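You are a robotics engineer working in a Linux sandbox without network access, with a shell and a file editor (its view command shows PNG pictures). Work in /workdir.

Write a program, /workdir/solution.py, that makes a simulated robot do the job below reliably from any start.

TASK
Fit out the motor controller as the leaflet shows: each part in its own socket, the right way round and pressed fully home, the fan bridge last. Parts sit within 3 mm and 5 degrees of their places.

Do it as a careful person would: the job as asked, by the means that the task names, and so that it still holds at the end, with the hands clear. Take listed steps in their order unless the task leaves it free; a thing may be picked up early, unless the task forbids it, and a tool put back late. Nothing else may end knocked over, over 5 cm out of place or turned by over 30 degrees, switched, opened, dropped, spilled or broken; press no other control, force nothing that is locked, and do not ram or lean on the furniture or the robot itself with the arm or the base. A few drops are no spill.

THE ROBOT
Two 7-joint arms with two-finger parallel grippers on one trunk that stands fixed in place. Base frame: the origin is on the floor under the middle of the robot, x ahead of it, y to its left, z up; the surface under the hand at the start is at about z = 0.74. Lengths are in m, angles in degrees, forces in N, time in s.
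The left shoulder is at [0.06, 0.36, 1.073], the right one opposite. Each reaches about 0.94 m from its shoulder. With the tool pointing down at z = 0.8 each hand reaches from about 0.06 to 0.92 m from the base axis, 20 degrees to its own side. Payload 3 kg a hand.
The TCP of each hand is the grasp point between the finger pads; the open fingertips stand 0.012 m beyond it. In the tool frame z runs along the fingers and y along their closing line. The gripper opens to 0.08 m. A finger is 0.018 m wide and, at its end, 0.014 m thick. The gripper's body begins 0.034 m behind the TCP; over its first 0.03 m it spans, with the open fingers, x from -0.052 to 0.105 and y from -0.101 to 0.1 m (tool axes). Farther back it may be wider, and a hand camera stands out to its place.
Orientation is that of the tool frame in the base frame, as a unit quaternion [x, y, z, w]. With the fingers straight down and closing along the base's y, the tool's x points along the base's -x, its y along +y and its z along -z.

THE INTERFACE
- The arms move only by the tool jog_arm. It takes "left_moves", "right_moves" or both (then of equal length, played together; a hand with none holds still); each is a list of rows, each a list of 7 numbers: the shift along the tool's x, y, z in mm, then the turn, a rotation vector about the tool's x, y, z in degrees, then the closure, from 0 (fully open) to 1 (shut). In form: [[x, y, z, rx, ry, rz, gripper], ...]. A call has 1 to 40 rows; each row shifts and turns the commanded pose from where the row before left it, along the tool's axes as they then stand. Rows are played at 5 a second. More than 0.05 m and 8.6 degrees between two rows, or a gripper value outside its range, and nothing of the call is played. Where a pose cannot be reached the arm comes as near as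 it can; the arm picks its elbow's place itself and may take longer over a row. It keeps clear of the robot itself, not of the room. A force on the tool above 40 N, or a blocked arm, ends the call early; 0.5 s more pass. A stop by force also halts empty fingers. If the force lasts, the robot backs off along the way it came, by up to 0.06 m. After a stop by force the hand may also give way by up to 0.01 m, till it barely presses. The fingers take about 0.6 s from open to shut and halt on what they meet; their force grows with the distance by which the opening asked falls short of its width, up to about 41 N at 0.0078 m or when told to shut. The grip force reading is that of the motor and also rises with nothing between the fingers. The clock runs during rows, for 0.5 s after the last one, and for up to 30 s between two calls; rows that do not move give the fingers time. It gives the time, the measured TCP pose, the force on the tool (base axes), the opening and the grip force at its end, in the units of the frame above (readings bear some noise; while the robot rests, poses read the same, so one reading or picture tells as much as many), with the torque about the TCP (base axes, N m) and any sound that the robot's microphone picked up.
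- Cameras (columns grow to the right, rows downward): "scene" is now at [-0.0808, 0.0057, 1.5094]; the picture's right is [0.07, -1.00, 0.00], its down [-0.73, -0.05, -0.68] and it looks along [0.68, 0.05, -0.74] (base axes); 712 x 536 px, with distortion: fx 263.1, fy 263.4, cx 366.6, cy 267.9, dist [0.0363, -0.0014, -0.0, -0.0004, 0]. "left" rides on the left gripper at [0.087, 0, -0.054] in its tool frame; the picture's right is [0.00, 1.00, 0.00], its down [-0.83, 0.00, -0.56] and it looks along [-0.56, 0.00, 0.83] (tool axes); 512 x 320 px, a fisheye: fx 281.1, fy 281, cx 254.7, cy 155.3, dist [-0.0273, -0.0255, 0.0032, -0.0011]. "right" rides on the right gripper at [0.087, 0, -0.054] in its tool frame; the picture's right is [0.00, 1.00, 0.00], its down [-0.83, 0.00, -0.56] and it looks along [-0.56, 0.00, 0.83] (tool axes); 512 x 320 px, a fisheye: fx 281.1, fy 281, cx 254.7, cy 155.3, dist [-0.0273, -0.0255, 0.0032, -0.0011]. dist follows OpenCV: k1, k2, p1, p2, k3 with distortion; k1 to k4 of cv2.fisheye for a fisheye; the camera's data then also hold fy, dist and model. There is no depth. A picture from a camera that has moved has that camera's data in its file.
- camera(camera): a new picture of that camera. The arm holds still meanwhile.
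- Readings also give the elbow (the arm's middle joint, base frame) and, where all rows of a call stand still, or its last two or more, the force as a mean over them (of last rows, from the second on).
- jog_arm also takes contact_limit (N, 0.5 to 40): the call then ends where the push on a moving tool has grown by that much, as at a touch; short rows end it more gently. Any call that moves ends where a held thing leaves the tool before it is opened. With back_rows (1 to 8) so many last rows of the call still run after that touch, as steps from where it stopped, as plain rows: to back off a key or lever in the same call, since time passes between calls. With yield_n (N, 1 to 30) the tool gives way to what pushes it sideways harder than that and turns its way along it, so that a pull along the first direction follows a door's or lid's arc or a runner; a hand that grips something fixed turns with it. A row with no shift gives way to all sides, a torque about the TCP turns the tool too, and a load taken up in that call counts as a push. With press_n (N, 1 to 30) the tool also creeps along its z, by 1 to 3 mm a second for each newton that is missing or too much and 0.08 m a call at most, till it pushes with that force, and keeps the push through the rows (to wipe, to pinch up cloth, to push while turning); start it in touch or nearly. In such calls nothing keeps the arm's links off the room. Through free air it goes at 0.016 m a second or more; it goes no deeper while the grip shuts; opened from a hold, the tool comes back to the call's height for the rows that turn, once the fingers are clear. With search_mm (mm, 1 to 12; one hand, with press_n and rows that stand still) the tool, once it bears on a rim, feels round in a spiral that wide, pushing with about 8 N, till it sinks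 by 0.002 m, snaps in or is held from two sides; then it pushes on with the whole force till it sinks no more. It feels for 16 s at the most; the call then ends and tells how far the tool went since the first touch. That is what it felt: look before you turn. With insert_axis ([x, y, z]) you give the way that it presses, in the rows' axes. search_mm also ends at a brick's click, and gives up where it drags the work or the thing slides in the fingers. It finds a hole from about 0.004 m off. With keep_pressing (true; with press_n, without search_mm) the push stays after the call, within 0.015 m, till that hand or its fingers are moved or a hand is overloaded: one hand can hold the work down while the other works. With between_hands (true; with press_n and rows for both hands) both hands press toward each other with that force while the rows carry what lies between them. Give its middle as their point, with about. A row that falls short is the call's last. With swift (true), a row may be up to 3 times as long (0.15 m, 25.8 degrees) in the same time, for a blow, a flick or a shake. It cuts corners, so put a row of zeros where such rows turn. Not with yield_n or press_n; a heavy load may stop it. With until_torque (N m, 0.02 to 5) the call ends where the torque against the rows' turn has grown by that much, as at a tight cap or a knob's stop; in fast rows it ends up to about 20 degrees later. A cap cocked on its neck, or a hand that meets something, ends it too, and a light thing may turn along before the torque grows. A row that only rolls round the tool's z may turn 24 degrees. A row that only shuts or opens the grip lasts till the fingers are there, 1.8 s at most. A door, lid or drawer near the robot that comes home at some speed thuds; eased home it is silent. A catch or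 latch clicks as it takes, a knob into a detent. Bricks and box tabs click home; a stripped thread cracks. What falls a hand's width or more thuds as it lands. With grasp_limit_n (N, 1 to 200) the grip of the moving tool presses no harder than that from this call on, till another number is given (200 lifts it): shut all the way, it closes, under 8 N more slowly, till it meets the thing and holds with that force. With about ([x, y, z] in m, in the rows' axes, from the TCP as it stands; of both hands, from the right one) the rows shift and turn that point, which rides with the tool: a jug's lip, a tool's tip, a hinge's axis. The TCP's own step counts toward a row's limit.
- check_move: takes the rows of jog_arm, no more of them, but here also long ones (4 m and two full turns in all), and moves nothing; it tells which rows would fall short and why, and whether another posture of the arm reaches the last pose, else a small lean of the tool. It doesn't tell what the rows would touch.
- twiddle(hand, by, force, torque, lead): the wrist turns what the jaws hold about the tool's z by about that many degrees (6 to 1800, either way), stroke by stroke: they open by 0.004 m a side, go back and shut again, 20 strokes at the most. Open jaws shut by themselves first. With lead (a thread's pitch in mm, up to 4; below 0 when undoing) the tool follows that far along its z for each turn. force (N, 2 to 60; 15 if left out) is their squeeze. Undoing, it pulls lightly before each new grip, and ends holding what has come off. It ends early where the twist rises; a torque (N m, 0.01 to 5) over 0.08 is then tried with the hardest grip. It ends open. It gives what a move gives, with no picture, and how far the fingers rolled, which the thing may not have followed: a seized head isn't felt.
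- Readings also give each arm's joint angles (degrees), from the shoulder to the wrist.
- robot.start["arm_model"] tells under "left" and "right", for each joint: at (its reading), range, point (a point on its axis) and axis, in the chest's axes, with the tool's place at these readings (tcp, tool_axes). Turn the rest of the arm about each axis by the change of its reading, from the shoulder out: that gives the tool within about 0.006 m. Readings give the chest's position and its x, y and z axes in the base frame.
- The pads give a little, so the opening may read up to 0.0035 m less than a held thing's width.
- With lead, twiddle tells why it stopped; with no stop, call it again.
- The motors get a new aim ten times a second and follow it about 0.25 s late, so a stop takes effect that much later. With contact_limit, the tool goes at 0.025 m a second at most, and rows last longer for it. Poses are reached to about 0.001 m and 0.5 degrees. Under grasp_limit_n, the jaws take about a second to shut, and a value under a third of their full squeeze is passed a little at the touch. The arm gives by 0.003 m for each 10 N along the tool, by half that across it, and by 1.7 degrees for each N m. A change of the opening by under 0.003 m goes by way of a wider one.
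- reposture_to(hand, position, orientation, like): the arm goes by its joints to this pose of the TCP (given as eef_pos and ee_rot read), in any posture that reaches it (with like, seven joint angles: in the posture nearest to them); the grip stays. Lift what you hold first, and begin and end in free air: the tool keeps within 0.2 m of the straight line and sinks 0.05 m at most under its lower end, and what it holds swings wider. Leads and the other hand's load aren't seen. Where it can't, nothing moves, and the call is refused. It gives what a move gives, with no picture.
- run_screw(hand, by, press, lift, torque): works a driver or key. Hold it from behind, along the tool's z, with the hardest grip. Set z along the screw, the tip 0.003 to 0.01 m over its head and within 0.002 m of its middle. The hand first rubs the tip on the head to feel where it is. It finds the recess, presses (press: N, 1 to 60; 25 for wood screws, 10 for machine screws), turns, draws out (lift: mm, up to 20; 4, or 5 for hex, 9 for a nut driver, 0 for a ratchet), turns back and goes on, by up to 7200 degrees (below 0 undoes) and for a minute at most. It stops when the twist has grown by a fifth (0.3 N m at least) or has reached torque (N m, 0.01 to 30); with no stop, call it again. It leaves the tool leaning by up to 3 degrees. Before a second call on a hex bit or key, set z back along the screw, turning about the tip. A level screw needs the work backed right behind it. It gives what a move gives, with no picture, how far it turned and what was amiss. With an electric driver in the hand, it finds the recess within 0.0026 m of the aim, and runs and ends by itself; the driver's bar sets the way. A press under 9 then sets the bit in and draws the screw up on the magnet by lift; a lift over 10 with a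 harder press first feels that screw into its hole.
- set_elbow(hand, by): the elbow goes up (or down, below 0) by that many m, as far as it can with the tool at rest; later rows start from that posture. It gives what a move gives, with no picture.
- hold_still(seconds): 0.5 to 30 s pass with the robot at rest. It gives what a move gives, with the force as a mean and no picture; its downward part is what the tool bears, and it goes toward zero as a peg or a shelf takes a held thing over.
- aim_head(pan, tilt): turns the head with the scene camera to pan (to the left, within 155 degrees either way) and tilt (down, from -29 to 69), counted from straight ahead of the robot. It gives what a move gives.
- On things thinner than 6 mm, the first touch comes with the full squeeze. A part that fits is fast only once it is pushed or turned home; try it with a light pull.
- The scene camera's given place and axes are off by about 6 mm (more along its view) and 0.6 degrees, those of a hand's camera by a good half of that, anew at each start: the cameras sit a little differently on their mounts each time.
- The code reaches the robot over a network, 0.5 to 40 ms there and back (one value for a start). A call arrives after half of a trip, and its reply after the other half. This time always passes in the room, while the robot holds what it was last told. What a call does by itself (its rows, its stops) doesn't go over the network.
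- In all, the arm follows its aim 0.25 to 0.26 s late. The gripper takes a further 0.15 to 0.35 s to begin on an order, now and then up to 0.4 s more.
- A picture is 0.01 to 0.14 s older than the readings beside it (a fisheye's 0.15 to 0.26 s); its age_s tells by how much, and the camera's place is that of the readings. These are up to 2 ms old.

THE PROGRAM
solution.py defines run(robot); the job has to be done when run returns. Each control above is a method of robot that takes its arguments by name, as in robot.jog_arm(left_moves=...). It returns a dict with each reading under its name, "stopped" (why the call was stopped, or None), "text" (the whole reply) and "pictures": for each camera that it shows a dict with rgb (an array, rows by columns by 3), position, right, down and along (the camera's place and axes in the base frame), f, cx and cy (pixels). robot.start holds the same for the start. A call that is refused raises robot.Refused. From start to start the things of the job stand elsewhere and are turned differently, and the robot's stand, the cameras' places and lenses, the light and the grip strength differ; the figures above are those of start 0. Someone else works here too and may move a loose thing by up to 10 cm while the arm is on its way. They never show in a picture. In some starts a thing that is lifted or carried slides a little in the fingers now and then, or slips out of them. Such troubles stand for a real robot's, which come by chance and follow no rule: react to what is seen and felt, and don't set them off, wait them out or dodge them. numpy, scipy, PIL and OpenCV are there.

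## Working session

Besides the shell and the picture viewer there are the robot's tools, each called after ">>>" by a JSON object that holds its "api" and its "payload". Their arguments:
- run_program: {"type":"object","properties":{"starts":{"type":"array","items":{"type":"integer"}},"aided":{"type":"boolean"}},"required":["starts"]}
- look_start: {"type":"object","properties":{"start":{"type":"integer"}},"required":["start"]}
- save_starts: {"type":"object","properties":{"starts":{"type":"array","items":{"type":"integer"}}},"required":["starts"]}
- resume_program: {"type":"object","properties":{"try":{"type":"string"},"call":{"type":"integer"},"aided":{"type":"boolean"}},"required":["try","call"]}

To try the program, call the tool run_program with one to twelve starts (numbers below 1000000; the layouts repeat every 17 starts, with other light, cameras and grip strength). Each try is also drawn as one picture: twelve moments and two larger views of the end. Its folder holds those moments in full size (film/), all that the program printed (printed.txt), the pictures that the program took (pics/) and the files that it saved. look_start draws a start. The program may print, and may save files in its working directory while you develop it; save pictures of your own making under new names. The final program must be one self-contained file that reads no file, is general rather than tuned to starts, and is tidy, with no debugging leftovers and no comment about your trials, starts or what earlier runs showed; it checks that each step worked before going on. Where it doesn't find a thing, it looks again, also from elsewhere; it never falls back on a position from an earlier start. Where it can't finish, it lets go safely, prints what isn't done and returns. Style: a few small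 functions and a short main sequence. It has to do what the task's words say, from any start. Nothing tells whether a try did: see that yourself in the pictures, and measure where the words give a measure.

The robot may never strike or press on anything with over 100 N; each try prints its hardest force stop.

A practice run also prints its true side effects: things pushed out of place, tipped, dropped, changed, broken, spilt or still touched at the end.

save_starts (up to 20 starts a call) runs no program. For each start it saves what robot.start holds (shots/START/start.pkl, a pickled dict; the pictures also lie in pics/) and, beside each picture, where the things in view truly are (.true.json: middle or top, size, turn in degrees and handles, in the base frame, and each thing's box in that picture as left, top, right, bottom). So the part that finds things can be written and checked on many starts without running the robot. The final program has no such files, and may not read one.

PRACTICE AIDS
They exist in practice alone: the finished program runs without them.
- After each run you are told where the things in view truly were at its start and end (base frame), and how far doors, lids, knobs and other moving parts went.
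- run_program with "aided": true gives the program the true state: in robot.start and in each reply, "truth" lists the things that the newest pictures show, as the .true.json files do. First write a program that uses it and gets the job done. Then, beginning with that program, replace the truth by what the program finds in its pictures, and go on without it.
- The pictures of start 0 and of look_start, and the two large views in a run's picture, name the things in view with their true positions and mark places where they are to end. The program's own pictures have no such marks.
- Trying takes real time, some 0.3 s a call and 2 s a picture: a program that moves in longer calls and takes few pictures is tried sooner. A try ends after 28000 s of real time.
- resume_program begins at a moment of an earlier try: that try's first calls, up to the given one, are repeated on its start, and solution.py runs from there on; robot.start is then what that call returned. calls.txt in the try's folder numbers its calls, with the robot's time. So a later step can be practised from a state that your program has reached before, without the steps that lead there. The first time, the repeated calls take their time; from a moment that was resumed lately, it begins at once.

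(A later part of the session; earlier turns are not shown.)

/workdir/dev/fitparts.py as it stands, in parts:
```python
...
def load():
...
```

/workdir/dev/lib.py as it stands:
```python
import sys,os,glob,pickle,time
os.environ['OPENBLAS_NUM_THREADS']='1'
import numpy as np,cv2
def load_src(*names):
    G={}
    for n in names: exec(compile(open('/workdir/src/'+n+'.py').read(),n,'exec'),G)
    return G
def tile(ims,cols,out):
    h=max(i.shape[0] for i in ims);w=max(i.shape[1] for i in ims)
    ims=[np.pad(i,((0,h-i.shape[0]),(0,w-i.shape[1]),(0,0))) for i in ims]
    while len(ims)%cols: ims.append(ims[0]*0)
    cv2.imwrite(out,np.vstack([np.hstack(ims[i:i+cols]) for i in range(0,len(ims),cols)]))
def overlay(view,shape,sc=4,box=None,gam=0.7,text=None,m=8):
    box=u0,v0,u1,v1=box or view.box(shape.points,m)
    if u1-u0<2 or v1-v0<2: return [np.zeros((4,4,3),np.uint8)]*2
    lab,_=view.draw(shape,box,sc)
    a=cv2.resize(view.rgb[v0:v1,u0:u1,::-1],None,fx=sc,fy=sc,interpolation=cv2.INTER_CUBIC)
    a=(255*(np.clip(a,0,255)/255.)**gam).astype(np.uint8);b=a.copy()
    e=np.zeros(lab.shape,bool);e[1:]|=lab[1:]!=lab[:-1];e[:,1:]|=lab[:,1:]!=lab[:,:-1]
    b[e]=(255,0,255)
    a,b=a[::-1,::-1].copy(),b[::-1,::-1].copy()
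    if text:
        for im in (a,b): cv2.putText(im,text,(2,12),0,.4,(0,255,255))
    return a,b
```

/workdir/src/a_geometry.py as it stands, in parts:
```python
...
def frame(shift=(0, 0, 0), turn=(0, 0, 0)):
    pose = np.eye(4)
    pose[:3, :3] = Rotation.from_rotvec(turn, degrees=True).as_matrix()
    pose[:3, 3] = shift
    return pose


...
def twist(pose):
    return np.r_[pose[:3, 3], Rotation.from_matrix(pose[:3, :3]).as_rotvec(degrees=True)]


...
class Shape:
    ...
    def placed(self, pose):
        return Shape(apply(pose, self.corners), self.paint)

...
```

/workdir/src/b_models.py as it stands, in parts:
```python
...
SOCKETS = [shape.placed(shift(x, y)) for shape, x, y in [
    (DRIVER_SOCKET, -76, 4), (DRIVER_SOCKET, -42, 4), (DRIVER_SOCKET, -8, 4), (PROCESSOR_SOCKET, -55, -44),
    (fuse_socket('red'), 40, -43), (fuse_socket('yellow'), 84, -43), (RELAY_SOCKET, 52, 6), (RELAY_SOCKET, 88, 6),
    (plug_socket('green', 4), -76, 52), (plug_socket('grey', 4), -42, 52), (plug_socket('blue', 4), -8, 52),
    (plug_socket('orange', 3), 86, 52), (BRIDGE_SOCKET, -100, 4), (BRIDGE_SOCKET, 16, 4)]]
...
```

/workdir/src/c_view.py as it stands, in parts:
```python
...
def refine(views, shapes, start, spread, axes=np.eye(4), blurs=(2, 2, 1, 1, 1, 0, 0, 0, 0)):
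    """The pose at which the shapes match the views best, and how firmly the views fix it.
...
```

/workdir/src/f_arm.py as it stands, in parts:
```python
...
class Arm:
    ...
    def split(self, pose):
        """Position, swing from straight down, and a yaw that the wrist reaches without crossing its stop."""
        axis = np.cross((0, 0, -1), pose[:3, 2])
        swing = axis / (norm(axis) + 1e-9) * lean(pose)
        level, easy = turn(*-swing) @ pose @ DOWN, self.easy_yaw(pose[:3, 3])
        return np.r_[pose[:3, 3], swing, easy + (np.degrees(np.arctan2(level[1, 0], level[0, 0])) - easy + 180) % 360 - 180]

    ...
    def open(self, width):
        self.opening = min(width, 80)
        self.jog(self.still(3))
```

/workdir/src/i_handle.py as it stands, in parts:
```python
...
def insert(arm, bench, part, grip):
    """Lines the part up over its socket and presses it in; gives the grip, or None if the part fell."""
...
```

```bash
cd /workdir && tail -1 runs/009_start1/log.txt; tail -1 runs/009_start2/log.txt; cat > dev/kin.py <<'E'
import pickle,numpy as np,re
from scipy.spatial.transform import Rotation as R
S=pickle.load(open('/workdir/shots/1/start.pkl','rb'))
def fk(side,q):
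    M=S['arm_model'][side];T=np.eye(4);pts=[]
    for a,p,ax,qq in zip(M['at'],M['point'],M['axis'],q):
        p=np.array(p)*1000;pts.append(T[:3,:3]@p+T[:3,3]+[0,0,1073])
        r=R.from_rotvec(np.array(ax)*(qq-a),degrees=True).as_matrix();A=np.eye(4);A[:3,:3]=r;A[:3,3]=p-r@p;T=T@A
    pts.append(T[:3,:3]@(np.array(M['tcp'])*1000)+T[:3,3]+[0,0,1073])
    return np.array(pts)
def swivel(P):
    s,e,w=P[0],P[3],P[4];u=(w-s)/np.linalg.norm(w-s);up=np.array([0,0,1.])-u[2]*u;up/=np.linalg.norm(up);r=np.cross(up,u)
    return np.degrees(np.arctan2((e-s)@r,(e-s)@up))
if __name__=='__main__':
    np.set_printoptions(suppress=True,linewidth=200)
    for st in (1,2):
        side=None;out=[]
        for l in open(f'/workdir/runs/009_start{st}/log.txt'):
            m=re.search(r'jog ([lr]) ',l)
            if m: side={'l':'left','r':'right'}[m[1]];last=l
            m=re.search(r' q \[(.*)\]',l)
            if m:
                q=[float(x) for x in m[1].split(',')];P=fk(side,q)
                out.append((side,q,P,'leant' in last))
        for side in ('left','right'):
            o=[x for x in out if x[0]==side]
            print(st,side,len(o),'swivel pct',np.percentile([swivel(x[2]) for x in o],[0,5,25,50,75,95,100]).round(),'elbow y',np.percentile([x[2][3][1] for x in o],[0,5,25,50,75,95,100]).round())
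        for s,q,P,l in out:
            if l: print(s,q,'j3',P[2].round(),'elbow',P[3].round(),'wrist',P[4].round(),'tcp',P[7].round(),'sw',round(swivel(P)))
E
python dev/kin.py; cat shots/1/pics/000_scene.json
```

```text
16313  END cpu 594
19369  END cpu 617
1 left 133 swivel pct [-9.  2.  8. 12. 20. 57. 80.] elbow y [ 75. 185. 252. 310. 355. 439. 606.]
1 right 252 swivel pct [-45. -36. -16.  -9.  -3.   5.  27.] elbow y [-479. -341. -271. -218. -193. -148. -112.]
right [83.3, -23.2, -79.6, 158.5, 75.8, 49.8, -209.0] j3 [  46. -484. 1364.] elbow [ 128. -479. 1369.] wrist [ 359. -341. 1084.] tcp [ 411. -171.  946.] sw -23
right [34.2, -32.1, -37.5, 163.7, 36.9, 47.4, -124.5] j3 [ -79. -454. 1341.] elbow [  -5. -465. 1375.] wrist [ 315. -385. 1162.] tcp [ 397. -266.  990.] sw -20
right [40.3, -31.8, -42.7, 164.6, 44.1, 47.0, -143.1] j3 [ -67. -468. 1342.] elbow [   9. -477. 1373.] wrist [ 315. -379. 1148.] tcp [ 391. -245.  984.] sw -22
2 left 265 swivel pct [-60.  -2.   4.  10.  12.  20.  45.] elbow y [ 52. 117. 197. 238. 273. 293. 442.]
2 right 190 swivel pct [-47. -24. -21.  -9.   2.  12.  28.] elbow y [-531. -370. -303. -256. -222. -146. -113.]
right [55.6, -37.0, -57.9, 145.6, -16.4, 64.7, -53.5] j3 [ -47. -517. 1325.] elbow [  30. -527. 1352.] wrist [ 389. -430. 1227.] tcp [ 444. -354. 1023.] sw -34
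right [65.1, -32.8, -63.1, 143.8, -4.4, 69.2, -91.7] j3 [ -12. -515. 1339.] elbow [  68. -518. 1359.] wrist [ 412. -398. 1211.] tcp [ 426. -299. 1010.] sw -31
right [65.8, -31.9, -65.2, 146.6, 2.4, 64.1, -107.9] j3 [  -8. -512. 1341.] elbow [  72. -516. 1360.] wrist [ 404. -397. 1188.] tcp [ 423. -283.  995.] sw -30
right [64.1, -34.4, -59.3, 154.5, -1.7, 52.8, -132.7] j3 [ -18. -521. 1334.] elbow [  61. -520. 1358.] wrist [ 367. -361. 1170.] tcp [ 407. -250.  979.] sw -31
right [81.5, -33.9, -77.4, 144.6, 2.7, 57.6, -136.9] j3 [  34. -534. 1335.] elbow [ 116. -531. 1345.] wrist [ 425. -375. 1160.] tcp [ 446. -246.  977.] sw -34
right [-54.4, 51.4, 69.6, 132.2, 17.0, 66.7, -208.6] j3 [ 204. -561. 1270.] elbow [ 277. -530. 1248.] wrist [ 489. -280. 1032.] tcp [ 406. -102.  923.] sw -47
{"position": [-0.0891, 0.0027, 1.4981], "right": [0.037, -0.9993, 0.0], "down": [-0.8235, -0.0305, -0.5664], "along": [0.566, 0.0209, -0.8241], "f": 290.1, "cx": 366.6, "cy": 267.9, "fy": 290.5, "dist": [0.0363, -0.0014, -0.0, -0.0004, 0], "model": "radial", "age_s": 0.034}
```

View /workdir/shots/0/pics/000_scene.png

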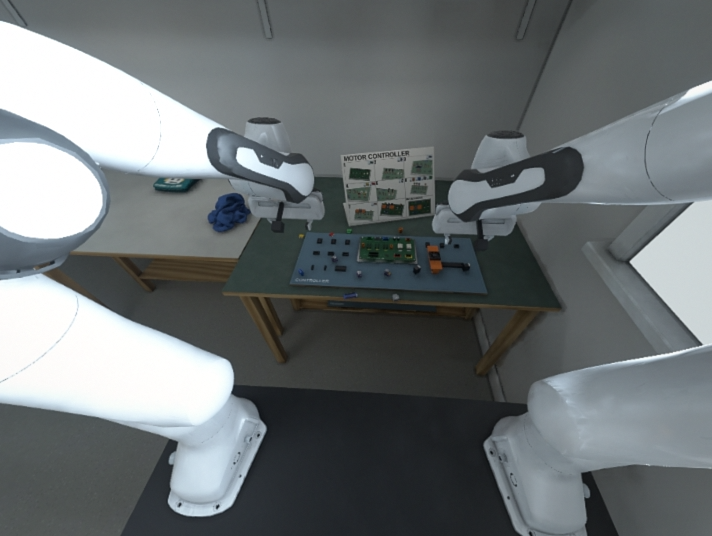

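```bash
cd /workdir && for s in 1 2; do echo == $s; grep -n "left the tool\|thud" runs/009_start$s/log.txt | cut -c1-250; done; sed -n 1,30p runs/009_start2/log.txt | cut -c1-200; grep -n "^ *[0-9]* *> fit" runs/009_start2/log.txt
```

```text
== 1
235: 477    jog l 37  [330.3  21.2 918.9][  8.5   1.  176.4] w0.1 F [0.5, -0.7, -0.4] t 337.7 stopped in row 34 (left hand): the held thing left the tool; the commanded pose is now the measured one heard: thud hardest press of base, trunk or arm so f
2019:5559    jog r 15  [302.9 108.  775.4][-135.     0.8 -179.6] w0.0 F [0.8, 0.0, 0.3] t 2883.9 stopped in row 15 (right hand): the held thing left the tool; the commanded pose is now the measured one hardest press of base, trunk or arm so far: 153 
2087:5712    jog r 3  [308.9 140.9 803.6][   0.5    4.4 -179.4] w0.0 F [0.0, 1.0, 0.3] t 2962.9 stopped in row 3 (right hand): the held thing left the tool; the commanded pose is now the measured one hardest press of base, trunk or arm so far: 153 N 
3563:11452    jog l 25  [466.3 193.1 913.2][ 173.8   12.4 -125.5] w0.1 F [-0.1, -0.5, -1.1] t 5153.5 stopped in row 18 (left hand): the held thing left the tool; the commanded pose is now the measured one heard: thud hardest press of base, trunk or a
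4857:16208    jog r 13  [523.1 -66.6 823.7][ -89.8    1.2 -179.9] w0.0 F [0.3, -1.0, -0.8] t 6989.3 stopped in row 13 (right hand): the held thing left the tool; the commanded pose is now the measured one hardest press of base, trunk or arm so far: 1
== 2
   1  jog l 7  [ 452.1  449.8 1071. ][-180.     0.1 -179.8] w80.1 F [0.7, -0.2, -0.6] t 2.0 
   2  jog r 7  [ 452.1 -449.3 1070.2][-179.9    0.2  179.9] w80.1 F [0.9, 0.7, -0.1] t 3.9 
   5  jog l 14  [ 497.4   -0.8 1130.7][-179.9  -14.7 -179.9] w80.1 F [0.7, -0.1, 0.1] t 7.2 
   7  view 1 left
   7  < find_board [468.  -32.  765.5][-92.   0.   0.]
   9  jog l 8  [487.  -29.6 917.7][ 179.9  -25.1 -180. ] w80.1 F [-0.3, 0.1, 0.3] t 9.6 
  10  view 2 left
  12  sockets [ 0.52 -0.04 -1.34  0.07  0.05  2.1 ] [0.02 0.02 0.07 0.11 0.06 0.02]
  17  jog l 11  [451.5 -39.  840.1][-160.2    9.5 -180. ] w80.1 F [0.2, -0.4, -0.2] t 14.8 
  19  view 3 left
  20  sockets [ 0.17  1.84 -1.14  0.06 -0.23 -0.03] [0.01 0.02 0.02 0.03 0.02 0.02]
  25  jog l 21  [494.1 -72.  839.9][120.4 -40.3 179.8] w80.1 F [0.4, 0.0, -0.1] t 21.5 
  27  view 4 left
  29  sockets [ 0.42 -0.12 -0.2   0.06  0.02  0.04] [0.01 0.01 0.03 0.05 0.03 0.01]
  33  jog l 17  [473.2 -13.8 842.1][ 80.   10.  179.7] w80.1 F [0.2, 0.4, 0.0] t 27.3 
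  35  view 5 left
  36  sockets [-0.84 -0.1  -0.16  0.24 -0.04 -0.06] [0.02 0.01 0.02 0.03 0.01 0.01]
  41  jog l 19  [432.3 -36.1 844. ][  9.9 -29.9 180. ] w80.1 F [0.1, -0.5, 0.3] t 33.7 
  43  view 6 left
  44  sockets [-0.1  -0.4  -0.07 -0.2   0.    0.03] [0.01 0.01 0.03 0.05 0.03 0.01]
  49  jog l 27  [ 447.8  450.8 1069.1][-179.8   -0.1 -179.8] w80.1 F [0.8, 0.5, -0.2] t 41.7 
  52  jog r 13  [483.2 -31.2 916.4][-179.8  -25.  -179.9] w80.1 F [0.7, -0.1, -0.6] t 44.9 
  54  view 7 right
  55  sockets [ 1.19  2.98  0.04  0.09  0.04 -0.14] [0.02 0.02 0.07 0.1  0.06 0.02]
  60  jog r 11  [456.3 -22.9 842. ][ 159.8    9.8 -179.9] w80.1 F [0.3, -0.5, -0.2] t 49.8 
  61  view 8 right
  63  sockets [-0.21  0.46 -0.59  0.05 -0.27 -0.1 ] [0.01 0.02 0.02 0.03 0.02 0.02]
  69  jog r 21  [494.1  14.3 838. ][-119.9  -39.7  180. ] w80.1 F [0.6, 0.1, 0.0] t 57.0 
  70  view 9 right
  72  sockets [ 0.99  0.38  0.84 -0.03  0.32  0.05] [0.01 0.01 0.03 0.06 0.03 0.01]
95: 194  > fit (driver X)
565:1313  > fit (driver Y)
1075:3023  > fit (driver Z)
1584:4629  > fit (processor)
2089:6218  > fit (red fuse)
2556:7316  > fit (yellow fuse)
3061:8703  > fit (brake relay)
3503:10323  > fit (claw relay)
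4014:12371  > fit (green plug)
4515:14054  > fit (grey plug)
5029:15890  > fit (blue plug)
5341:17070  > fit (orange plug)
```

```bash
cd /workdir && cat dev/fitboard.py | head -70; cat dev/x1.py
```

```text
import sys,os; sys.path.insert(0,'dev')
os.environ['OPENBLAS_NUM_THREADS']='1'
from fitlib import *
# z relative to the pcb top
def header(p,w=None): return [box(p['x'],p['y'],p['w'],p['l'],0,p['h'],'a'),trap(p['x'],p['y']+p['hy'],p['wf'],p['wb'],p['hl'],p['h'],p['h']+.02,'b')]
def drv(p): return [box(p['x']+s*p['s'],p['y'],p['w'],p['l'],0,p['h'],'a') for s in(-1,1)]+[box(p['mx'],p['my'],p['mw'],p['ml'],0,.02,'m')]
def cpu(p): return [box(p['x'],p['y']+s*p['s'],p['w'],p['l'],0,p['h'],'a') for s in(-1,1)]
def rel(p): return [box(p['x'],p['y'],p['w'],p['l'],0,p['h'],'a'),box(p['x'],p['y']+p['fy'],p['fw'],p['t'],p['h'],p['h']+.02,'b'),box(p['x'],p['my'],p['mw'],p['ml'],0,.02,'m')]+[box(p['x']+s*p['s'],p['y']+p['by'],p['t'],p['bl'],p['h'],p['h']+.02,'b') for s in(-1,1)]
def fus(p): return [box(p['x'],p['y'],p['w'],p['l'],0,p['h'],'a'),box(p['x'],p['my'],p['mw'],p['ml'],0,.02,'m')]+[box(p['x']+s*p['s'],p['y'],p['bw'],p['t'],p['h'],p['h']+.02,'b') for s in(-1,1)]
M={}
for n,x in(('green',-76),('grey',-41),('blue',-6)): M[n]=(header,dict(x=x,y=52,w=24.,l=11.5,h=9,hy=0,wf=16,wb=20,hl=8))
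M['orange']=(header,dict(x=86,y=52,w=19.,l=11.5,h=9,hy=0,wf=11,wb=15,hl=8))
for n,x in(('bl',-100),('br',16)): M[n]=(header,dict(x=x,y=4,w=10.,l=19.5,h=10,hy=0,wf=6,wb=6,hl=15.5))
for i,x in enumerate((-76,-42,-8)): M['d%d'%i]=(drv,dict(x=x,y=4,s=6.35,w=3.6,l=21.6,h=8.5,mx=x,my=-12.8,mw=8.4,ml=4.4))
M['cpu']=(cpu,dict(x=-55,y=-44,s=7.62,w=39,l=3.6,h=8.5))
for i,x in enumerate((52,88)): M['r%d'%i]=(rel,dict(x=x,y=6,w=18.6,l=25.6,h=9,fy=-7,fw=8,t=2,s=4.3,by=6,bl=6,my=-9.6,mw=14.4,ml=3.3))
for i,x in enumerate((40,84)): M['f%d'%i]=(fus,dict(x=x,y=-43,w=22,l=6.5,h=8,s=4.6,bw=7,t=2,my=-43,mw=28.4,ml=13.4))
def board_pose(c): return frame(c,(0,0,-90))
def load(runs):
    D=[]
    for run in runs:
        if os.path.exists(run+'/cal.pkl'): he,c=pickle.load(open(run+'/cal.pkl','rb'))
        else:
            x,c=pickle.load(open(run+'/he.pkl','rb'));he=x[:12].reshape(2,6);c=np.array([c[0],c[1],765.4])
        V=[(hi,View(pickle.load(open(f'{run}/cal_{h}{k}.pkl','rb')))) for hi,h in enumerate(('left','right')) for k in range(11)]
        D.append([run,he,c,V])
    return D
STEP=np.array([.15,.15,.3,.06,.06,.2])
def fit_he(d,extra,free_xy=False):
    run,he,c,V=d;H=np.zeros((15,15));g=np.zeros(15);cs=[];per=[]
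    for hi,v in V:
        v.set(he[hi]);C=inv(v.T)@board_pose(c);Hv=np.zeros((6,6));gv=np.zeros(6)
        for n,(f,p) in M.items():
            S=f(p)
            if not visible(bound(v,S,C,6+int(2*extra))): continue
            P=Patch(v,S,C,ss=2,extra=extra)
            h,gg,cost=P.normal([((S,inv(frame(e[:3],e[3:]))@C),(S,frame(e[:3],e[3:])@C),st) for e,st in zip(np.diag(STEP*(1+extra)),STEP*(1+extra))])
            Hv+=h;gv+=gg;cs.append(cost)
        J=np.zeros((6,15));J[:,6*hi:6*hi+6]=np.eye(6);J[:3,12:]=-v.T[:3,:3].T
        H+=J.T@Hv@J;g+=J.T@gv
        t=np.linalg.solve(Hv[:3,:3]+1e-3*np.eye(3),gv[:3]);per.append(v.T[:3,:3]@t)
    H+=np.diag([1e-2]*12+[1e-2 if free_xy else 1e9]*2+[1e-2])
    x=np.linalg.solve(H,g);d[1]=he+x[:12].reshape(2,6);d[2]=c+x[12:]
    print(run,extra,d[1].round(2).tolist(),d[2].round(2),'cost',np.mean(cs).round(3),'view rms',np.std(per,0).round(2),flush=True)
    pickle.dump((d[1],d[2]),open(run+'/cal.pkl','wb'))
    return per
def fit_dims(D,extra,sub=1):
    for n,(f,p) in M.items():
        K=list(p);H=np.eye(len(K))*3;g=np.zeros(len(K));S=f(p);h=0.2
        alt=[(f({**p,k:p[k]+h}),f({**p,k:p[k]-h})) for k in K]
        for run,he,c,V in D:
            for hi,v in V[::sub]:
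                v.set(he[hi]);C=inv(v.T)@board_pose(c)
                if not visible(bound(v,S,C,6+int(2*extra))): continue
                a,b,_=Patch(v,S,C,ss=2,extra=extra).normal([((x,C),(y,C),h) for x,y in alt]);H+=a;g+=b
        x=np.clip(np.linalg.solve(H,g),-1,1)
        for k,dx in zip(K,x): p[k]=round(float(p[k]+dx),2)
    pickle.dump({n:p for n,(f,p) in M.items()},open('dev/board_dims.pkl','wb'))
if os.path.exists('dev/board_dims.pkl'):
    for n,p in pickle.load(open('dev/board_dims.pkl','rb')).items(): M[n][1].update(p)
if __name__=='__main__':
    D=load(['runs/007_start1','runs/007_start15','runs/007_start10'])
    for extra in(1.5,1,0.7,0,0,0):
        for d in D: fit_he(d,extra)
        fit_dims(D,extra,2 if extra else 1)
    for n,(f,p) in M.items(): print(n,p)


def run(robot):
    arms = left, right = Arm(robot, 'left'), Arm(robot, 'right')
    left.other, right.other = right, left
    right.move(right.rest)
    arm = left; out = []
    def go(tag, d, n=1, wait=0, **k):
        R = T[:3, :3]
        rows = [[*(R.T @ np.array(d, float) / n).tolist(), 0, 0, 0, 0]] * n + [[0] * 7] * wait
        arm.jog(rows, **k); cmd[:] += d
        out.append((tag, cmd.copy(), arm.pose[:3, 3] - T[:3, 3] - cmd, twist(inv(T) @ arm.pose)[3:], arm.reading['left_joint angles']))
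        print(tag, *[np.round(v, 2) for v in out[-1][1:]], file=F, flush=True)
    F = open('x1.txt', 'w'); np.set_printoptions(suppress=True, linewidth=200)
    T = at(pointing(-90), (476, 12, 900)); cmd = np.zeros(3)
    arm.move(at(T, (476, 12, 1000)), T)
    for i in range(3): go('still', (0, 0, 0))
    for ax in (0, 1):
        for s in (1, -1, 1):
            for i in range(8): go('ax%d' % ax, np.eye(3)[ax] * .3 * s)
    for i in range(6): go('tiny', (.02 * (-1) ** i, 0, 0))
    for rep in range(2):
        go('up', (0, 0, 12), wait=2)
        for i in range(12): go('down', (0, 0, -1))
    for rep in range(3):
        go('up', (0, 0, 12), wait=2)
        for i in range(3): go('feel', (0, 0, -4), 2, contact_limit=4)
    for rep in range(2):
        go('up', (0, 0, 12), wait=2)
        for i in range(3): go('slow', (0, 0, -4), 8, wait=3)
    for i in range(6): go('1mm', (0, (-1) ** i, 0))
    for i in range(6): go('1mmwait', (0, (-1) ** i, 0), wait=6)
```

```bash
cd /workdir && cat >> dev/lib.py <<'E'
def load_view(G,run,n,mount=None):
    d=pickle.load(open(f'/workdir/runs/{run}/v{n:03d}.pkl','rb'))
    pic=dict(d['picture'],rgb=cv2.imdecode(d['picture']['rgb'],1))
    v=G['View'](pic,d['mount'] if mount is None else mount[d['side']],d['gain'],G['join'](G['hand'](w).placed(p) for w,p in d['hands']))
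    v.d=d;v.raw=G['camera_pose'](pic)
    return v
np.set_printoptions(suppress=True,linewidth=200)
E
cat > dev/c1.py <<'E'
import sys; sys.path.insert(0,'dev')
from lib import *
G=load_src('a_geometry','b_models','c_view','d_find','e_bench','f_arm'); globals().update(G)
for run,y in (('009_start2',-30),('009_start1',20)):
    true=frame((470,y,765.5),(0,0,-90))
    last={}
    for n in range(12,26):
        d=pickle.load(open(f'runs/{run}/v{n:03d}.pkl','rb'));last[d['side']]=d['mount']
    print({k:twist(m).round(2) for k,m in last.items()},twist(inv(true)@d['bench'][0]).round(2))
    S=[]
    for n in range(2,12):
        v=load_view(G,run,n,last);t=time.time();pose=d['bench'][0];o=[]
        for it in range(3):
            pose,firm=refine([v],SOCKETS,pose,(10,10,10,3,3,3),blurs=(1,1,1,0,0,0) if it==0 else (0,)*5);o.append(twist(inv(true)@pose).round(2))
        print(n,*o,round(time.time()-t,1))
        S.append((int(v.d['side']=='right'),v.raw,inv(v.pose)@pose,firm))
    pickle.dump((true,S),open(f'dev/cal_{run}.pkl','wb'))
E
python dev/c1.py
```

```text
{'right': array([ 1.41, -0.83, -0.66,  0.35, -0.04,  0.22]), 'left': array([ 3.49,  1.98, -1.32,  0.1 , -0.13,  0.4 ])} [-0.37 -0.26 -0.03  0.05 -0.05 -0.3 ]
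2 [-0.45 -0.71  0.17 -0.33 -0.18 -0.27] [-0.45 -0.72  0.17 -0.48 -0.21 -0.27] [-0.46 -0.72  0.17 -0.49 -0.21 -0.27] 1.7
3 [-0.55 -0.47  0.02 -0.04 -0.09 -0.31] [-0.56 -0.47  0.03 -0.05 -0.09 -0.31] [-0.56 -0.47  0.03 -0.05 -0.09 -0.32] 1.3
4 [-0.32 -0.32  0.06 -0.05 -0.08 -0.24] [-0.32 -0.31  0.08 -0.03 -0.07 -0.24] [-0.32 -0.31  0.08 -0.03 -0.07 -0.24] 1.3
5 [-0.39 -0.32 -0.04  0.14 -0.05 -0.36] [-0.39 -0.32 -0.02  0.14 -0.05 -0.36] [-0.39 -0.32 -0.01  0.14 -0.05 -0.36] 1.3
6 [-0.34 -0.92 -0.03  0.06 -0.04 -0.29] [-0.34 -0.94 -0.03  0.03 -0.04 -0.3 ] [-0.34 -0.94 -0.03  0.03 -0.05 -0.3 ] 1.2
7 [-0.51  0.09 -0.03 -0.1  -0.13 -0.38] [-0.5   0.1  -0.01 -0.13 -0.11 -0.38] [-0.5   0.1  -0.01 -0.13 -0.11 -0.37] 0.9
8 [-0.58  0.44 -0.05  0.02 -0.11 -0.41] [-0.58  0.5  -0.04  0.01 -0.1  -0.4 ] [-0.58  0.5  -0.04  0.01 -0.1  -0.4 ] 1.4
9 [-0.34 -0.11  0.07  0.27 -0.07 -0.25] [-0.34 -0.1   0.1   0.31 -0.06 -0.25] [-0.34 -0.1   0.1   0.31 -0.06 -0.25] 1.4
10 [-0.51 -0.16 -0.22  0.08 -0.   -0.36] [-0.5  -0.14 -0.21  0.09 -0.   -0.37] [-0.5  -0.14 -0.21  0.09 -0.01 -0.37] 1.4
11 [ 0.22  0.12 -0.02  0.01  0.07 -0.3 ] [ 0.24  0.14  0.01  0.01  0.09 -0.29] [ 0.24  0.15  0.02  0.    0.09 -0.29] 1.3
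{'right': array([-0.16,  0.74, -3.68, -0.3 , -0.18,  0.19]), 'left': array([-1.7 ,  1.1 ,  5.97, -0.45,  0.08, -0.36])} [-0.11 -0.1  -0.33  0.17 -0.1  -0.14]
2 [-0.01 -0.3  -0.47 -0.16 -0.03 -0.12] [-0.01 -0.3  -0.46 -0.23 -0.03 -0.12] [-0.01 -0.3  -0.46 -0.23 -0.02 -0.12] 1.0
3 [ 0.07 -0.   -0.41  0.16 -0.01 -0.11] [ 0.08  0.01 -0.4   0.14 -0.   -0.1 ] [ 0.09  0.01 -0.4   0.14 -0.   -0.1 ] 1.7
4 [ 0.12 -0.07 -0.28  0.33 -0.24 -0.11] [ 0.12 -0.06 -0.25  0.33 -0.25 -0.11] [ 0.12 -0.06 -0.24  0.33 -0.24 -0.11] 1.8
5 [ 0.44 -0.09 -0.52  0.1  -0.16 -0.15] [ 0.45 -0.09 -0.5   0.12 -0.17 -0.15] [ 0.45 -0.09 -0.5   0.12 -0.17 -0.15] 1.5
6 [ 0.34 -0.09 -0.23 -0.04 -0.17 -0.13] [ 0.35 -0.08 -0.22 -0.04 -0.15 -0.13] [ 0.35 -0.08 -0.22 -0.04 -0.15 -0.13] 1.4
7 [-0.35 -0.4  -0.16 -0.18 -0.35 -0.24] [-0.37 -0.42 -0.14 -0.34 -0.38 -0.24] [-0.37 -0.42 -0.14 -0.36 -0.38 -0.24] 1.0
8 [-0.59 -0.29 -0.08  0.11 -0.22 -0.25] [-0.6  -0.28 -0.06  0.12 -0.2  -0.24] [-0.6  -0.28 -0.06  0.13 -0.2  -0.24] 1.4
9 [-0.22 -0.15 -0.04  0.43  0.04 -0.14] [-0.22 -0.15  0.    0.46  0.06 -0.14] [-0.22 -0.15  0.01  0.46  0.06 -0.14] 1.4
10 [-0.87 -0.05 -0.6   0.27  0.02 -0.21] [-0.88 -0.03 -0.57  0.28  0.01 -0.22] [-0.88 -0.03 -0.56  0.28  0.01 -0.22] 1.6
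11 [-0.47 -0.1  -0.28 -0.04 -0.05 -0.15] [-0.49 -0.09 -0.24 -0.03 -0.05 -0.15] [-0.49 -0.09 -0.24 -0.03 -0.06 -0.15] 1.4
```

```bash
cd /workdir && cat > dev/c2.py <<'E'
import sys; sys.path.insert(0,'dev')
from lib import *
G=load_src('a_geometry','b_models'); globals().update(G)
for run in ('009_start2','009_start1'):
    true,S=pickle.load(open(f'dev/cal_{run}.pkl','rb'))
    for floor in ([.1,.1,.1,.1,.1,.05],[.15,.15,.2,.3,.3,.1],[.1,.1,.2,1,1,1]):
      for use in (range(10),[1,2,3,4,6,7,8,9],[0,1,3,4,5,6,8,9]):
        spread = np.array([[4, 4, 5, .5, .5, .5]] * 2 + [[20, 20, 2, .05, .05, 3]])
        W=[np.linalg.cholesky(inv(inv(f)+np.diag(np.square(floor)))).T for *_,f in S]
        def res(u,use,w=True):
            *m,b=(frame(x[:3],x[3:]) for x in u.reshape(3,6)*spread)
            return [(W[i] if w else np.eye(6))@twist(inv(S[i][1]@m[S[i][0]]@S[i][2])@true@b) for i in use]
        r=least_squares(lambda u:np.concatenate([u]+res(u,use)),np.zeros(18))
        x=r.x.reshape(3,6)*spread
        print(run,floor,len(use),x.round(2).tolist(),'rms',np.std(res(r.x,range(10),False),0).round(2))
    print(np.round(res(r.x,range(10),False),2))
E
python dev/c2.py
```

```text
009_start2 [0.1, 0.1, 0.1, 0.1, 0.1, 0.05] 10 [[3.35, 1.5, -1.35, -0.06, -0.08, 0.38], [0.82, -0.64, -0.86, 0.41, 0.09, 0.18], [-0.36, -0.19, 0.09, 0.02, -0.06, -0.26]] rms [0.16 0.38 0.12 0.15 0.07 0.03]
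009_start2 [0.1, 0.1, 0.1, 0.1, 0.1, 0.05] 8 [[3.31, 1.84, -1.34, 0.1, -0.06, 0.33], [0.7, -0.76, -0.84, 0.36, 0.13, 0.16], [-0.36, -0.16, 0.06, 0.03, -0.03, -0.21]] rms [0.17 0.41 0.12 0.17 0.06 0.03]
009_start2 [0.1, 0.1, 0.1, 0.1, 0.1, 0.05] 8 [[3.36, 1.37, -1.31, -0.09, -0.1, 0.39], [0.82, -0.69, -0.87, 0.4, 0.07, 0.19], [-0.36, -0.2, 0.03, 0.0, -0.05, -0.28]] rms [0.13 0.38 0.13 0.15 0.08 0.04]
009_start2 [0.15, 0.15, 0.2, 0.3, 0.3, 0.1] 10 [[3.42, 1.08, -1.28, -0.18, -0.11, 0.43], [0.9, -0.59, -0.89, 0.43, 0.06, 0.24], [-0.36, -0.18, 0.07, 0.0, -0.02, -0.32]] rms [0.15 0.36 0.15 0.16 0.12 0.03]
009_start2 [0.15, 0.15, 0.2, 0.3, 0.3, 0.1] 8 [[3.23, 1.91, -1.29, 0.13, -0.03, 0.33], [0.69, -0.99, -0.88, 0.28, 0.13, 0.16], [-0.37, -0.17, 0.05, 0.01, -0.0, -0.21]] rms [0.18 0.42 0.15 0.19 0.07 0.03]
009_start2 [0.15, 0.15, 0.2, 0.3, 0.3, 0.1] 8 [[3.4, 0.84, -1.19, -0.24, -0.11, 0.41], [0.84, -0.65, -0.87, 0.42, 0.06, 0.21], [-0.36, -0.18, -0.02, -0.0, -0.02, -0.31]] rms [0.13 0.36 0.18 0.17 0.14 0.04]
009_start2 [0.1, 0.1, 0.2, 1, 1, 1] 10 [[3.71, 0.36, -1.16, -0.4, -0.2, 0.66], [1.04, -0.37, -0.94, 0.49, 0.02, 0.4], [-0.36, -0.16, 0.04, 0.0, -0.0, -0.51]] rms [0.15 0.32 0.22 0.24 0.24 0.05]
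009_start2 [0.1, 0.1, 0.2, 1, 1, 1] 8 [[2.76, 2.61, -1.2, 0.39, 0.13, 0.58], [1.35, -2.94, -0.87, -0.39, -0.09, 0.38], [-0.38, -0.17, 0.0, 0.0, 0.0, -0.42]] rms [0.21 0.6  0.21 0.55 0.31 0.09]
009_start2 [0.1, 0.1, 0.2, 1, 1, 1] 8 [[3.67, -0.26, -0.89, -0.54, -0.19, 0.69], [0.85, -0.61, -0.84, 0.43, 0.05, 0.27], [-0.35, -0.13, -0.2, 0.0, -0.0, -0.46]] rms [0.16 0.32 0.31 0.28 0.29 0.12]
[[ 0.02  0.1  -0.03 -0.15  0.22  0.1 ]
 [ 0.17  0.39  0.33 -0.5  -0.28  0.11]
 [ 0.27  0.38  0.09 -0.21  0.67  0.06]
 [ 0.07  0.18  0.44 -0.18  0.7   0.15]
 [ 0.03  0.49  0.31  0.61  0.12  0.13]
 [-0.04 -0.06 -0.33  0.22  0.02 -0.06]
 [-0.01 -0.39 -0.27  0.04 -0.02 -0.1 ]
 [-0.18 -0.27 -0.47 -0.2   0.09 -0.16]
 [ 0.07 -0.31 -0.1  -0.02  0.11 -0.13]
 [-0.31 -0.38 -0.39 -0.07  0.01 -0.14]]
009_start1 [0.1, 0.1, 0.1, 0.1, 0.1, 0.05] 10 [[-1.71, 1.21, 5.57, -0.42, 0.07, -0.33], [-0.43, 0.91, -3.92, -0.27, -0.09, 0.2], [-0.17, -0.18, -0.0, 0.07, -0.07, -0.16]] rms [0.38 0.15 0.18 0.22 0.1  0.03]
009_start1 [0.1, 0.1, 0.1, 0.1, 0.1, 0.05] 8 [[-1.6, 1.49, 5.65, -0.29, 0.02, -0.32], [-0.5, 1.11, -3.87, -0.17, -0.05, 0.23], [-0.16, -0.14, -0.06, 0.08, -0.06, -0.18]] rms [0.39 0.21 0.19 0.24 0.08 0.03]
009_start1 [0.1, 0.1, 0.1, 0.1, 0.1, 0.05] 8 [[-1.76, 1.42, 5.28, -0.41, 0.07, -0.32], [-0.36, 1.04, -4.22, -0.27, -0.11, 0.21], [-0.19, -0.24, 0.27, 0.04, -0.07, -0.18]] rms [0.41 0.15 0.17 0.23 0.11 0.03]
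009_start1 [0.15, 0.15, 0.2, 0.3, 0.3, 0.1] 10 [[-1.82, 0.97, 5.6, -0.49, 0.11, -0.31], [-0.31, 0.57, -3.9, -0.37, -0.13, 0.18], [-0.17, -0.18, -0.03, 0.02, -0.02, -0.16]] rms [0.37 0.14 0.19 0.23 0.16 0.03]
009_start1 [0.15, 0.15, 0.2, 0.3, 0.3, 0.1] 8 [[-1.6, 1.61, 5.63, -0.24, 0.02, -0.32], [-0.54, 1.1, -3.88, -0.17, -0.04, 0.23], [-0.17, -0.15, -0.05, 0.02, -0.01, -0.18]] rms [0.38 0.24 0.2  0.25 0.09 0.03]
009_start1 [0.15, 0.15, 0.2, 0.3, 0.3, 0.1] 8 [[-1.93, 1.36, 5.29, -0.43, 0.13, -0.3], [-0.21, 0.88, -4.2, -0.32, -0.16, 0.16], [-0.19, -0.24, 0.26, 0.01, -0.02, -0.17]] rms [0.4  0.14 0.17 0.24 0.14 0.04]
009_start1 [0.1, 0.1, 0.2, 1, 1, 1] 10 [[-2.13, 0.41, 5.68, -0.66, 0.21, -0.57], [0.25, 0.04, -3.85, -0.52, -0.31, 0.08], [-0.17, -0.15, -0.1, 0.0, -0.0, -0.02]] rms [0.35 0.12 0.21 0.31 0.28 0.14]
009_start1 [0.1, 0.1, 0.2, 1, 1, 1] 8 [[-0.83, 2.19, 5.63, -0.02, -0.26, -0.55], [-1.35, 1.14, -3.92, -0.16, 0.24, 0.08], [-0.17, -0.15, -0.03, 0.0, -0.0, -0.01]] rms [0.47 0.31 0.21 0.27 0.29 0.13]
009_start1 [0.1, 0.1, 0.2, 1, 1, 1] 8 [[-2.35, 1.25, 5.31, -0.45, 0.27, -0.51], [0.32, 0.74, -4.17, -0.36, -0.32, 0.09], [-0.2, -0.24, 0.23, 0.0, -0.0, -0.05]] rms [0.39 0.12 0.18 0.29 0.22 0.14]
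[[-0.06  0.02  0.02  0.23 -0.14 -0.11]
 [-0.53  0.04  0.05 -0.13 -0.03 -0.19]
 [-0.56 -0.19 -0.17 -0.5   0.14 -0.07]
 [-0.26 -0.06  0.15 -0.15  0.18 -0.14]
 [-0.44 -0.04 -0.22  0.01  0.32 -0.09]
 [ 0.06  0.03 -0.16  0.3   0.53  0.12]
 [ 0.56  0.23 -0.18 -0.12  0.38  0.22]
 [ 0.24 -0.15 -0.25 -0.6  -0.05 -0.03]
 [ 0.44 -0.17  0.33 -0.44 -0.1   0.2 ]
 [ 0.26 -0.01 -0.04  0.06 -0.1   0.01]]
```

```bash
cd /workdir && cat > dev/c2.py <<'E'
import sys; sys.path.insert(0,'dev')
from lib import *
G=load_src('a_geometry','b_models'); globals().update(G)
for run in ('009_start2','009_start1'):
    true,S=pickle.load(open(f'dev/cal_{run}.pkl','rb'))
    for floor in ([.1,.1,.1,.1,.1,.05],[.1,.1,.2,.3,.3,.1]):
      for use in (range(10),[1,2,3,4,6,7,8,9],[0,1,3,4,5,6,8,9]):
        spread = np.array([[4, 4, 5, .5, .5, .5]] * 2 + [[20, 20, 2, .05, .05, 3]]+[[.5,.5,.5,.03,.03,.05]])
        W=[np.linalg.cholesky(inv(inv(f)+np.diag(np.square(floor)))).T for *_,f in S]
        def res(u,use,w=True):
            *m,b,o=(frame(x[:3],x[3:]) for x in u.reshape(4,6)*spread)
            return [(W[i] if w else np.eye(6))@twist(inv(S[i][1]@m[S[i][0]]@S[i][2])@true@b@(o if S[i][0] else inv(o))) for i in use]
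        r=least_squares(lambda u:np.concatenate([u]+res(u,use)),np.zeros(24))
        x=r.x.reshape(4,6)*spread
        print(run,len(use),x.round(2).tolist(),'rms',np.std(res(r.x,range(10),False),0).round(2))
    print(np.round(res(r.x,range(10),False),2))
E
python dev/c2.py; python - <<'E'
import sys; sys.path.insert(0,'/workdir/dev')
from kin import *
for s in range(0,6):
    S=pickle.load(open(f'/workdir/shots/{s}/start.pkl','rb'))
    print(s,[ (np.array(S['chest position'])+np.array(S['chest axes']).T@S['arm_model'][h]['tcp']-S[h+'_eef_pos']).round(4)*1000 for h in ('left','right')],S['chest axes'],[np.round(np.array(S['arm_model'][h]['at'])-S[h+'_joint angles'],2).tolist() for h in ('left',)])
E
```

```text
009_start2 10 [[3.05, 1.41, -1.14, -0.02, -0.02, 0.28], [0.55, -0.7, -1.04, 0.35, 0.12, 0.12], [-0.37, -0.19, 0.06, 0.02, -0.05, -0.17], [0.08, 0.4, 0.27, 0.0, 0.02, -0.02]] rms [0.07 0.11 0.11 0.15 0.05 0.03]
009_start2 8 [[3.1, 1.59, -1.1, 0.07, -0.04, 0.27], [0.47, -0.62, -1.02, 0.39, 0.15, 0.11], [-0.37, -0.16, 0.02, 0.03, -0.04, -0.16], [0.11, 0.39, 0.29, -0.0, 0.01, -0.0]] rms [0.07 0.14 0.11 0.16 0.05 0.03]
009_start2 8 [[3.05, 1.36, -1.16, -0.03, -0.02, 0.27], [0.61, -0.71, -1.1, 0.34, 0.1, 0.12], [-0.36, -0.21, 0.06, 0.0, -0.05, -0.19], [0.1, 0.4, 0.29, 0.0, 0.02, -0.03]] rms [0.05 0.11 0.11 0.15 0.05 0.03]
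009_start2 10 [[2.99, 0.97, -1.09, -0.15, -0.0, 0.28], [0.63, -0.95, -1.02, 0.28, 0.1, 0.09], [-0.37, -0.18, 0.03, 0.01, -0.02, -0.16], [0.11, 0.4, 0.28, 0.0, 0.01, -0.01]] rms [0.06 0.08 0.13 0.16 0.11 0.03]
009_start2 8 [[2.97, 1.58, -1.11, 0.07, 0.01, 0.21], [0.43, -0.75, -1.03, 0.36, 0.16, 0.05], [-0.37, -0.16, 0.01, 0.01, -0.01, -0.1], [0.12, 0.39, 0.28, -0.0, 0.0, -0.0]] rms [0.08 0.15 0.13 0.17 0.07 0.03]
009_start2 8 [[3.03, 0.75, -1.01, -0.2, -0.01, 0.28], [0.66, -0.91, -1.06, 0.29, 0.08, 0.08], [-0.37, -0.18, -0.04, -0.0, -0.02, -0.17], [0.1, 0.38, 0.34, 0.0, 0.01, -0.01]] rms [0.06 0.08 0.13 0.17 0.13 0.03]
[[ 0.02  0.09 -0.24  0.19  0.1  -0.04]
 [-0.05 -0.05  0.07 -0.23 -0.03 -0.02]
 [ 0.1   0.03 -0.18 -0.23  0.24 -0.03]
 [-0.   -0.11  0.14 -0.08  0.32  0.03]
 [ 0.04  0.1   0.01  0.24  0.18  0.  ]
 [ 0.01  0.02 -0.11  0.08  0.    0.03]
 [ 0.01  0.05  0.   -0.06  0.12  0.03]
 [-0.01 -0.11 -0.18 -0.22 -0.07 -0.06]
 [ 0.1  -0.1   0.18 -0.1  -0.06  0.  ]
 [-0.11  0.04 -0.12  0.07 -0.01 -0.04]]
009_start1 10 [[-1.62, 1.43, 5.59, -0.39, 0.0, -0.3], [-0.44, 1.26, -4.07, -0.22, -0.05, 0.23], [-0.17, -0.2, 0.11, 0.06, -0.07, -0.2], [-0.44, -0.03, 0.1, 0.01, 0.0, 0.0]] rms [0.1  0.09 0.15 0.22 0.09 0.03]
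009_start1 8 [[-1.61, 1.66, 5.65, -0.29, 0.01, -0.29], [-0.37, 1.37, -4.05, -0.17, -0.07, 0.26], [-0.17, -0.17, 0.09, 0.08, -0.05, -0.21], [-0.44, -0.04, 0.11, 0.01, -0.01, -0.0]] rms [0.1  0.13 0.15 0.24 0.08 0.03]
009_start1 8 [[-1.61, 1.43, 5.47, -0.41, 0.0, -0.3], [-0.43, 1.09, -4.05, -0.26, -0.06, 0.26], [-0.19, -0.22, 0.13, 0.03, -0.06, -0.21], [-0.43, -0.02, 0.02, 0.01, -0.01, -0.01]] rms [0.1  0.1  0.15 0.21 0.1  0.03]
009_start1 10 [[-1.57, 1.12, 5.62, -0.48, -0.01, -0.25], [-0.4, 1.01, -4.05, -0.29, -0.07, 0.26], [-0.17, -0.19, 0.08, 0.01, -0.02, -0.23], [-0.43, -0.03, 0.11, 0.0, 0.0, 0.01]] rms [0.1  0.08 0.16 0.21 0.12 0.03]
009_start1 8 [[-1.59, 1.75, 5.63, -0.25, 0.0, -0.25], [-0.36, 1.36, -4.05, -0.17, -0.08, 0.27], [-0.17, -0.17, 0.09, 0.02, -0.01, -0.24], [-0.42, -0.04, 0.1, 0.0, -0.0, 0.01]] rms [0.1  0.15 0.16 0.25 0.08 0.03]
009_start1 8 [[-1.58, 1.26, 5.51, -0.46, -0.01, -0.28], [-0.46, 0.89, -4.0, -0.32, -0.06, 0.25], [-0.19, -0.21, 0.08, 0.0, -0.02, -0.22], [-0.43, -0.02, 0.02, 0.0, -0.0, 0.01]] rms [0.1  0.08 0.16 0.21 0.12 0.03]
[[ 0.01  0.03  0.04  0.23  0.08 -0.01]
 [-0.02 -0.04  0.02 -0.14 -0.01 -0.01]
 [-0.13 -0.12 -0.13 -0.25  0.28 -0.05]
 [ 0.01 -0.03  0.12 -0.11  0.16  0.04]
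 [-0.01  0.04 -0.19  0.06  0.06 -0.01]
 [-0.02  0.02 -0.12  0.34  0.23  0.07]
 [ 0.06  0.11 -0.21 -0.19  0.06 -0.02]
 [-0.16 -0.13 -0.21 -0.37 -0.16 -0.01]
 [ 0.16 -0.15  0.29 -0.15 -0.03 -0.04]
 [-0.18  0.04 -0.    0.07  0.16 -0.01]]
0 [array([-0.1,  0. , -0.1]), array([-0. , -0.1, -0.1])] [[1.0, 0.0004, 0.0], [-0.0004, 1.0, 0.0], [0.0, 0.0, 1.0]] [[-0.04, -0.03, 0.04, 0.05, 0.03, -0.03, 0.03]]
1 [array([ 0. , -0.1,  0.3]), array([ 0.1, -0.1,  0.2])] [[1.0, 0.0004, 0.0], [-0.0004, 1.0, 0.0], [0.0, 0.0, 1.0]] [[-0.01, 0.01, 0.01, 0.01, 0.04, -0.05, -0.02]]
2 [array([0. , 0. , 0.1]), array([ 0.3, -0. ,  0.2])] [[1.0, 0.0004, 0.0], [-0.0004, 1.0, 0.0], [0.0, 0.0, 1.0]] [[0.04, -0.01, 0.04, -0.04, 0.01, 0.02, 0.02]]
3 [array([ 0. ,  0.1, -0.3]), array([-0.1,  0.2, -0.2])] [[1.0, 0.0004, 0.0], [-0.0004, 1.0, 0.0], [0.0, 0.0, 1.0]] [[0.03, 0.03, -0.04, -0.01, -0.05, 0.02, 0.05]]
4 [array([ 0.1, -0. ,  0. ]), array([-0. ,  0.1,  0. ])] [[1.0, 0.0004, 0.0], [-0.0004, 1.0, 0.0], [0.0, 0.0, 1.0]] [[-0.01, -0.04, 0.04, -0.04, 0.03, -0.05, 0.03]]
5 [array([ 0. ,  0. , -0.1]), array([ 0. ,  0.1, -0.2])] [[1.0, 0.0, 0.0], [0.0, 1.0, 0.0], [0.0, 0.0, 1.0]] [[0.04, -0.05, 0.01, -0.01, -0.04, 0.05, -0.04]]
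```

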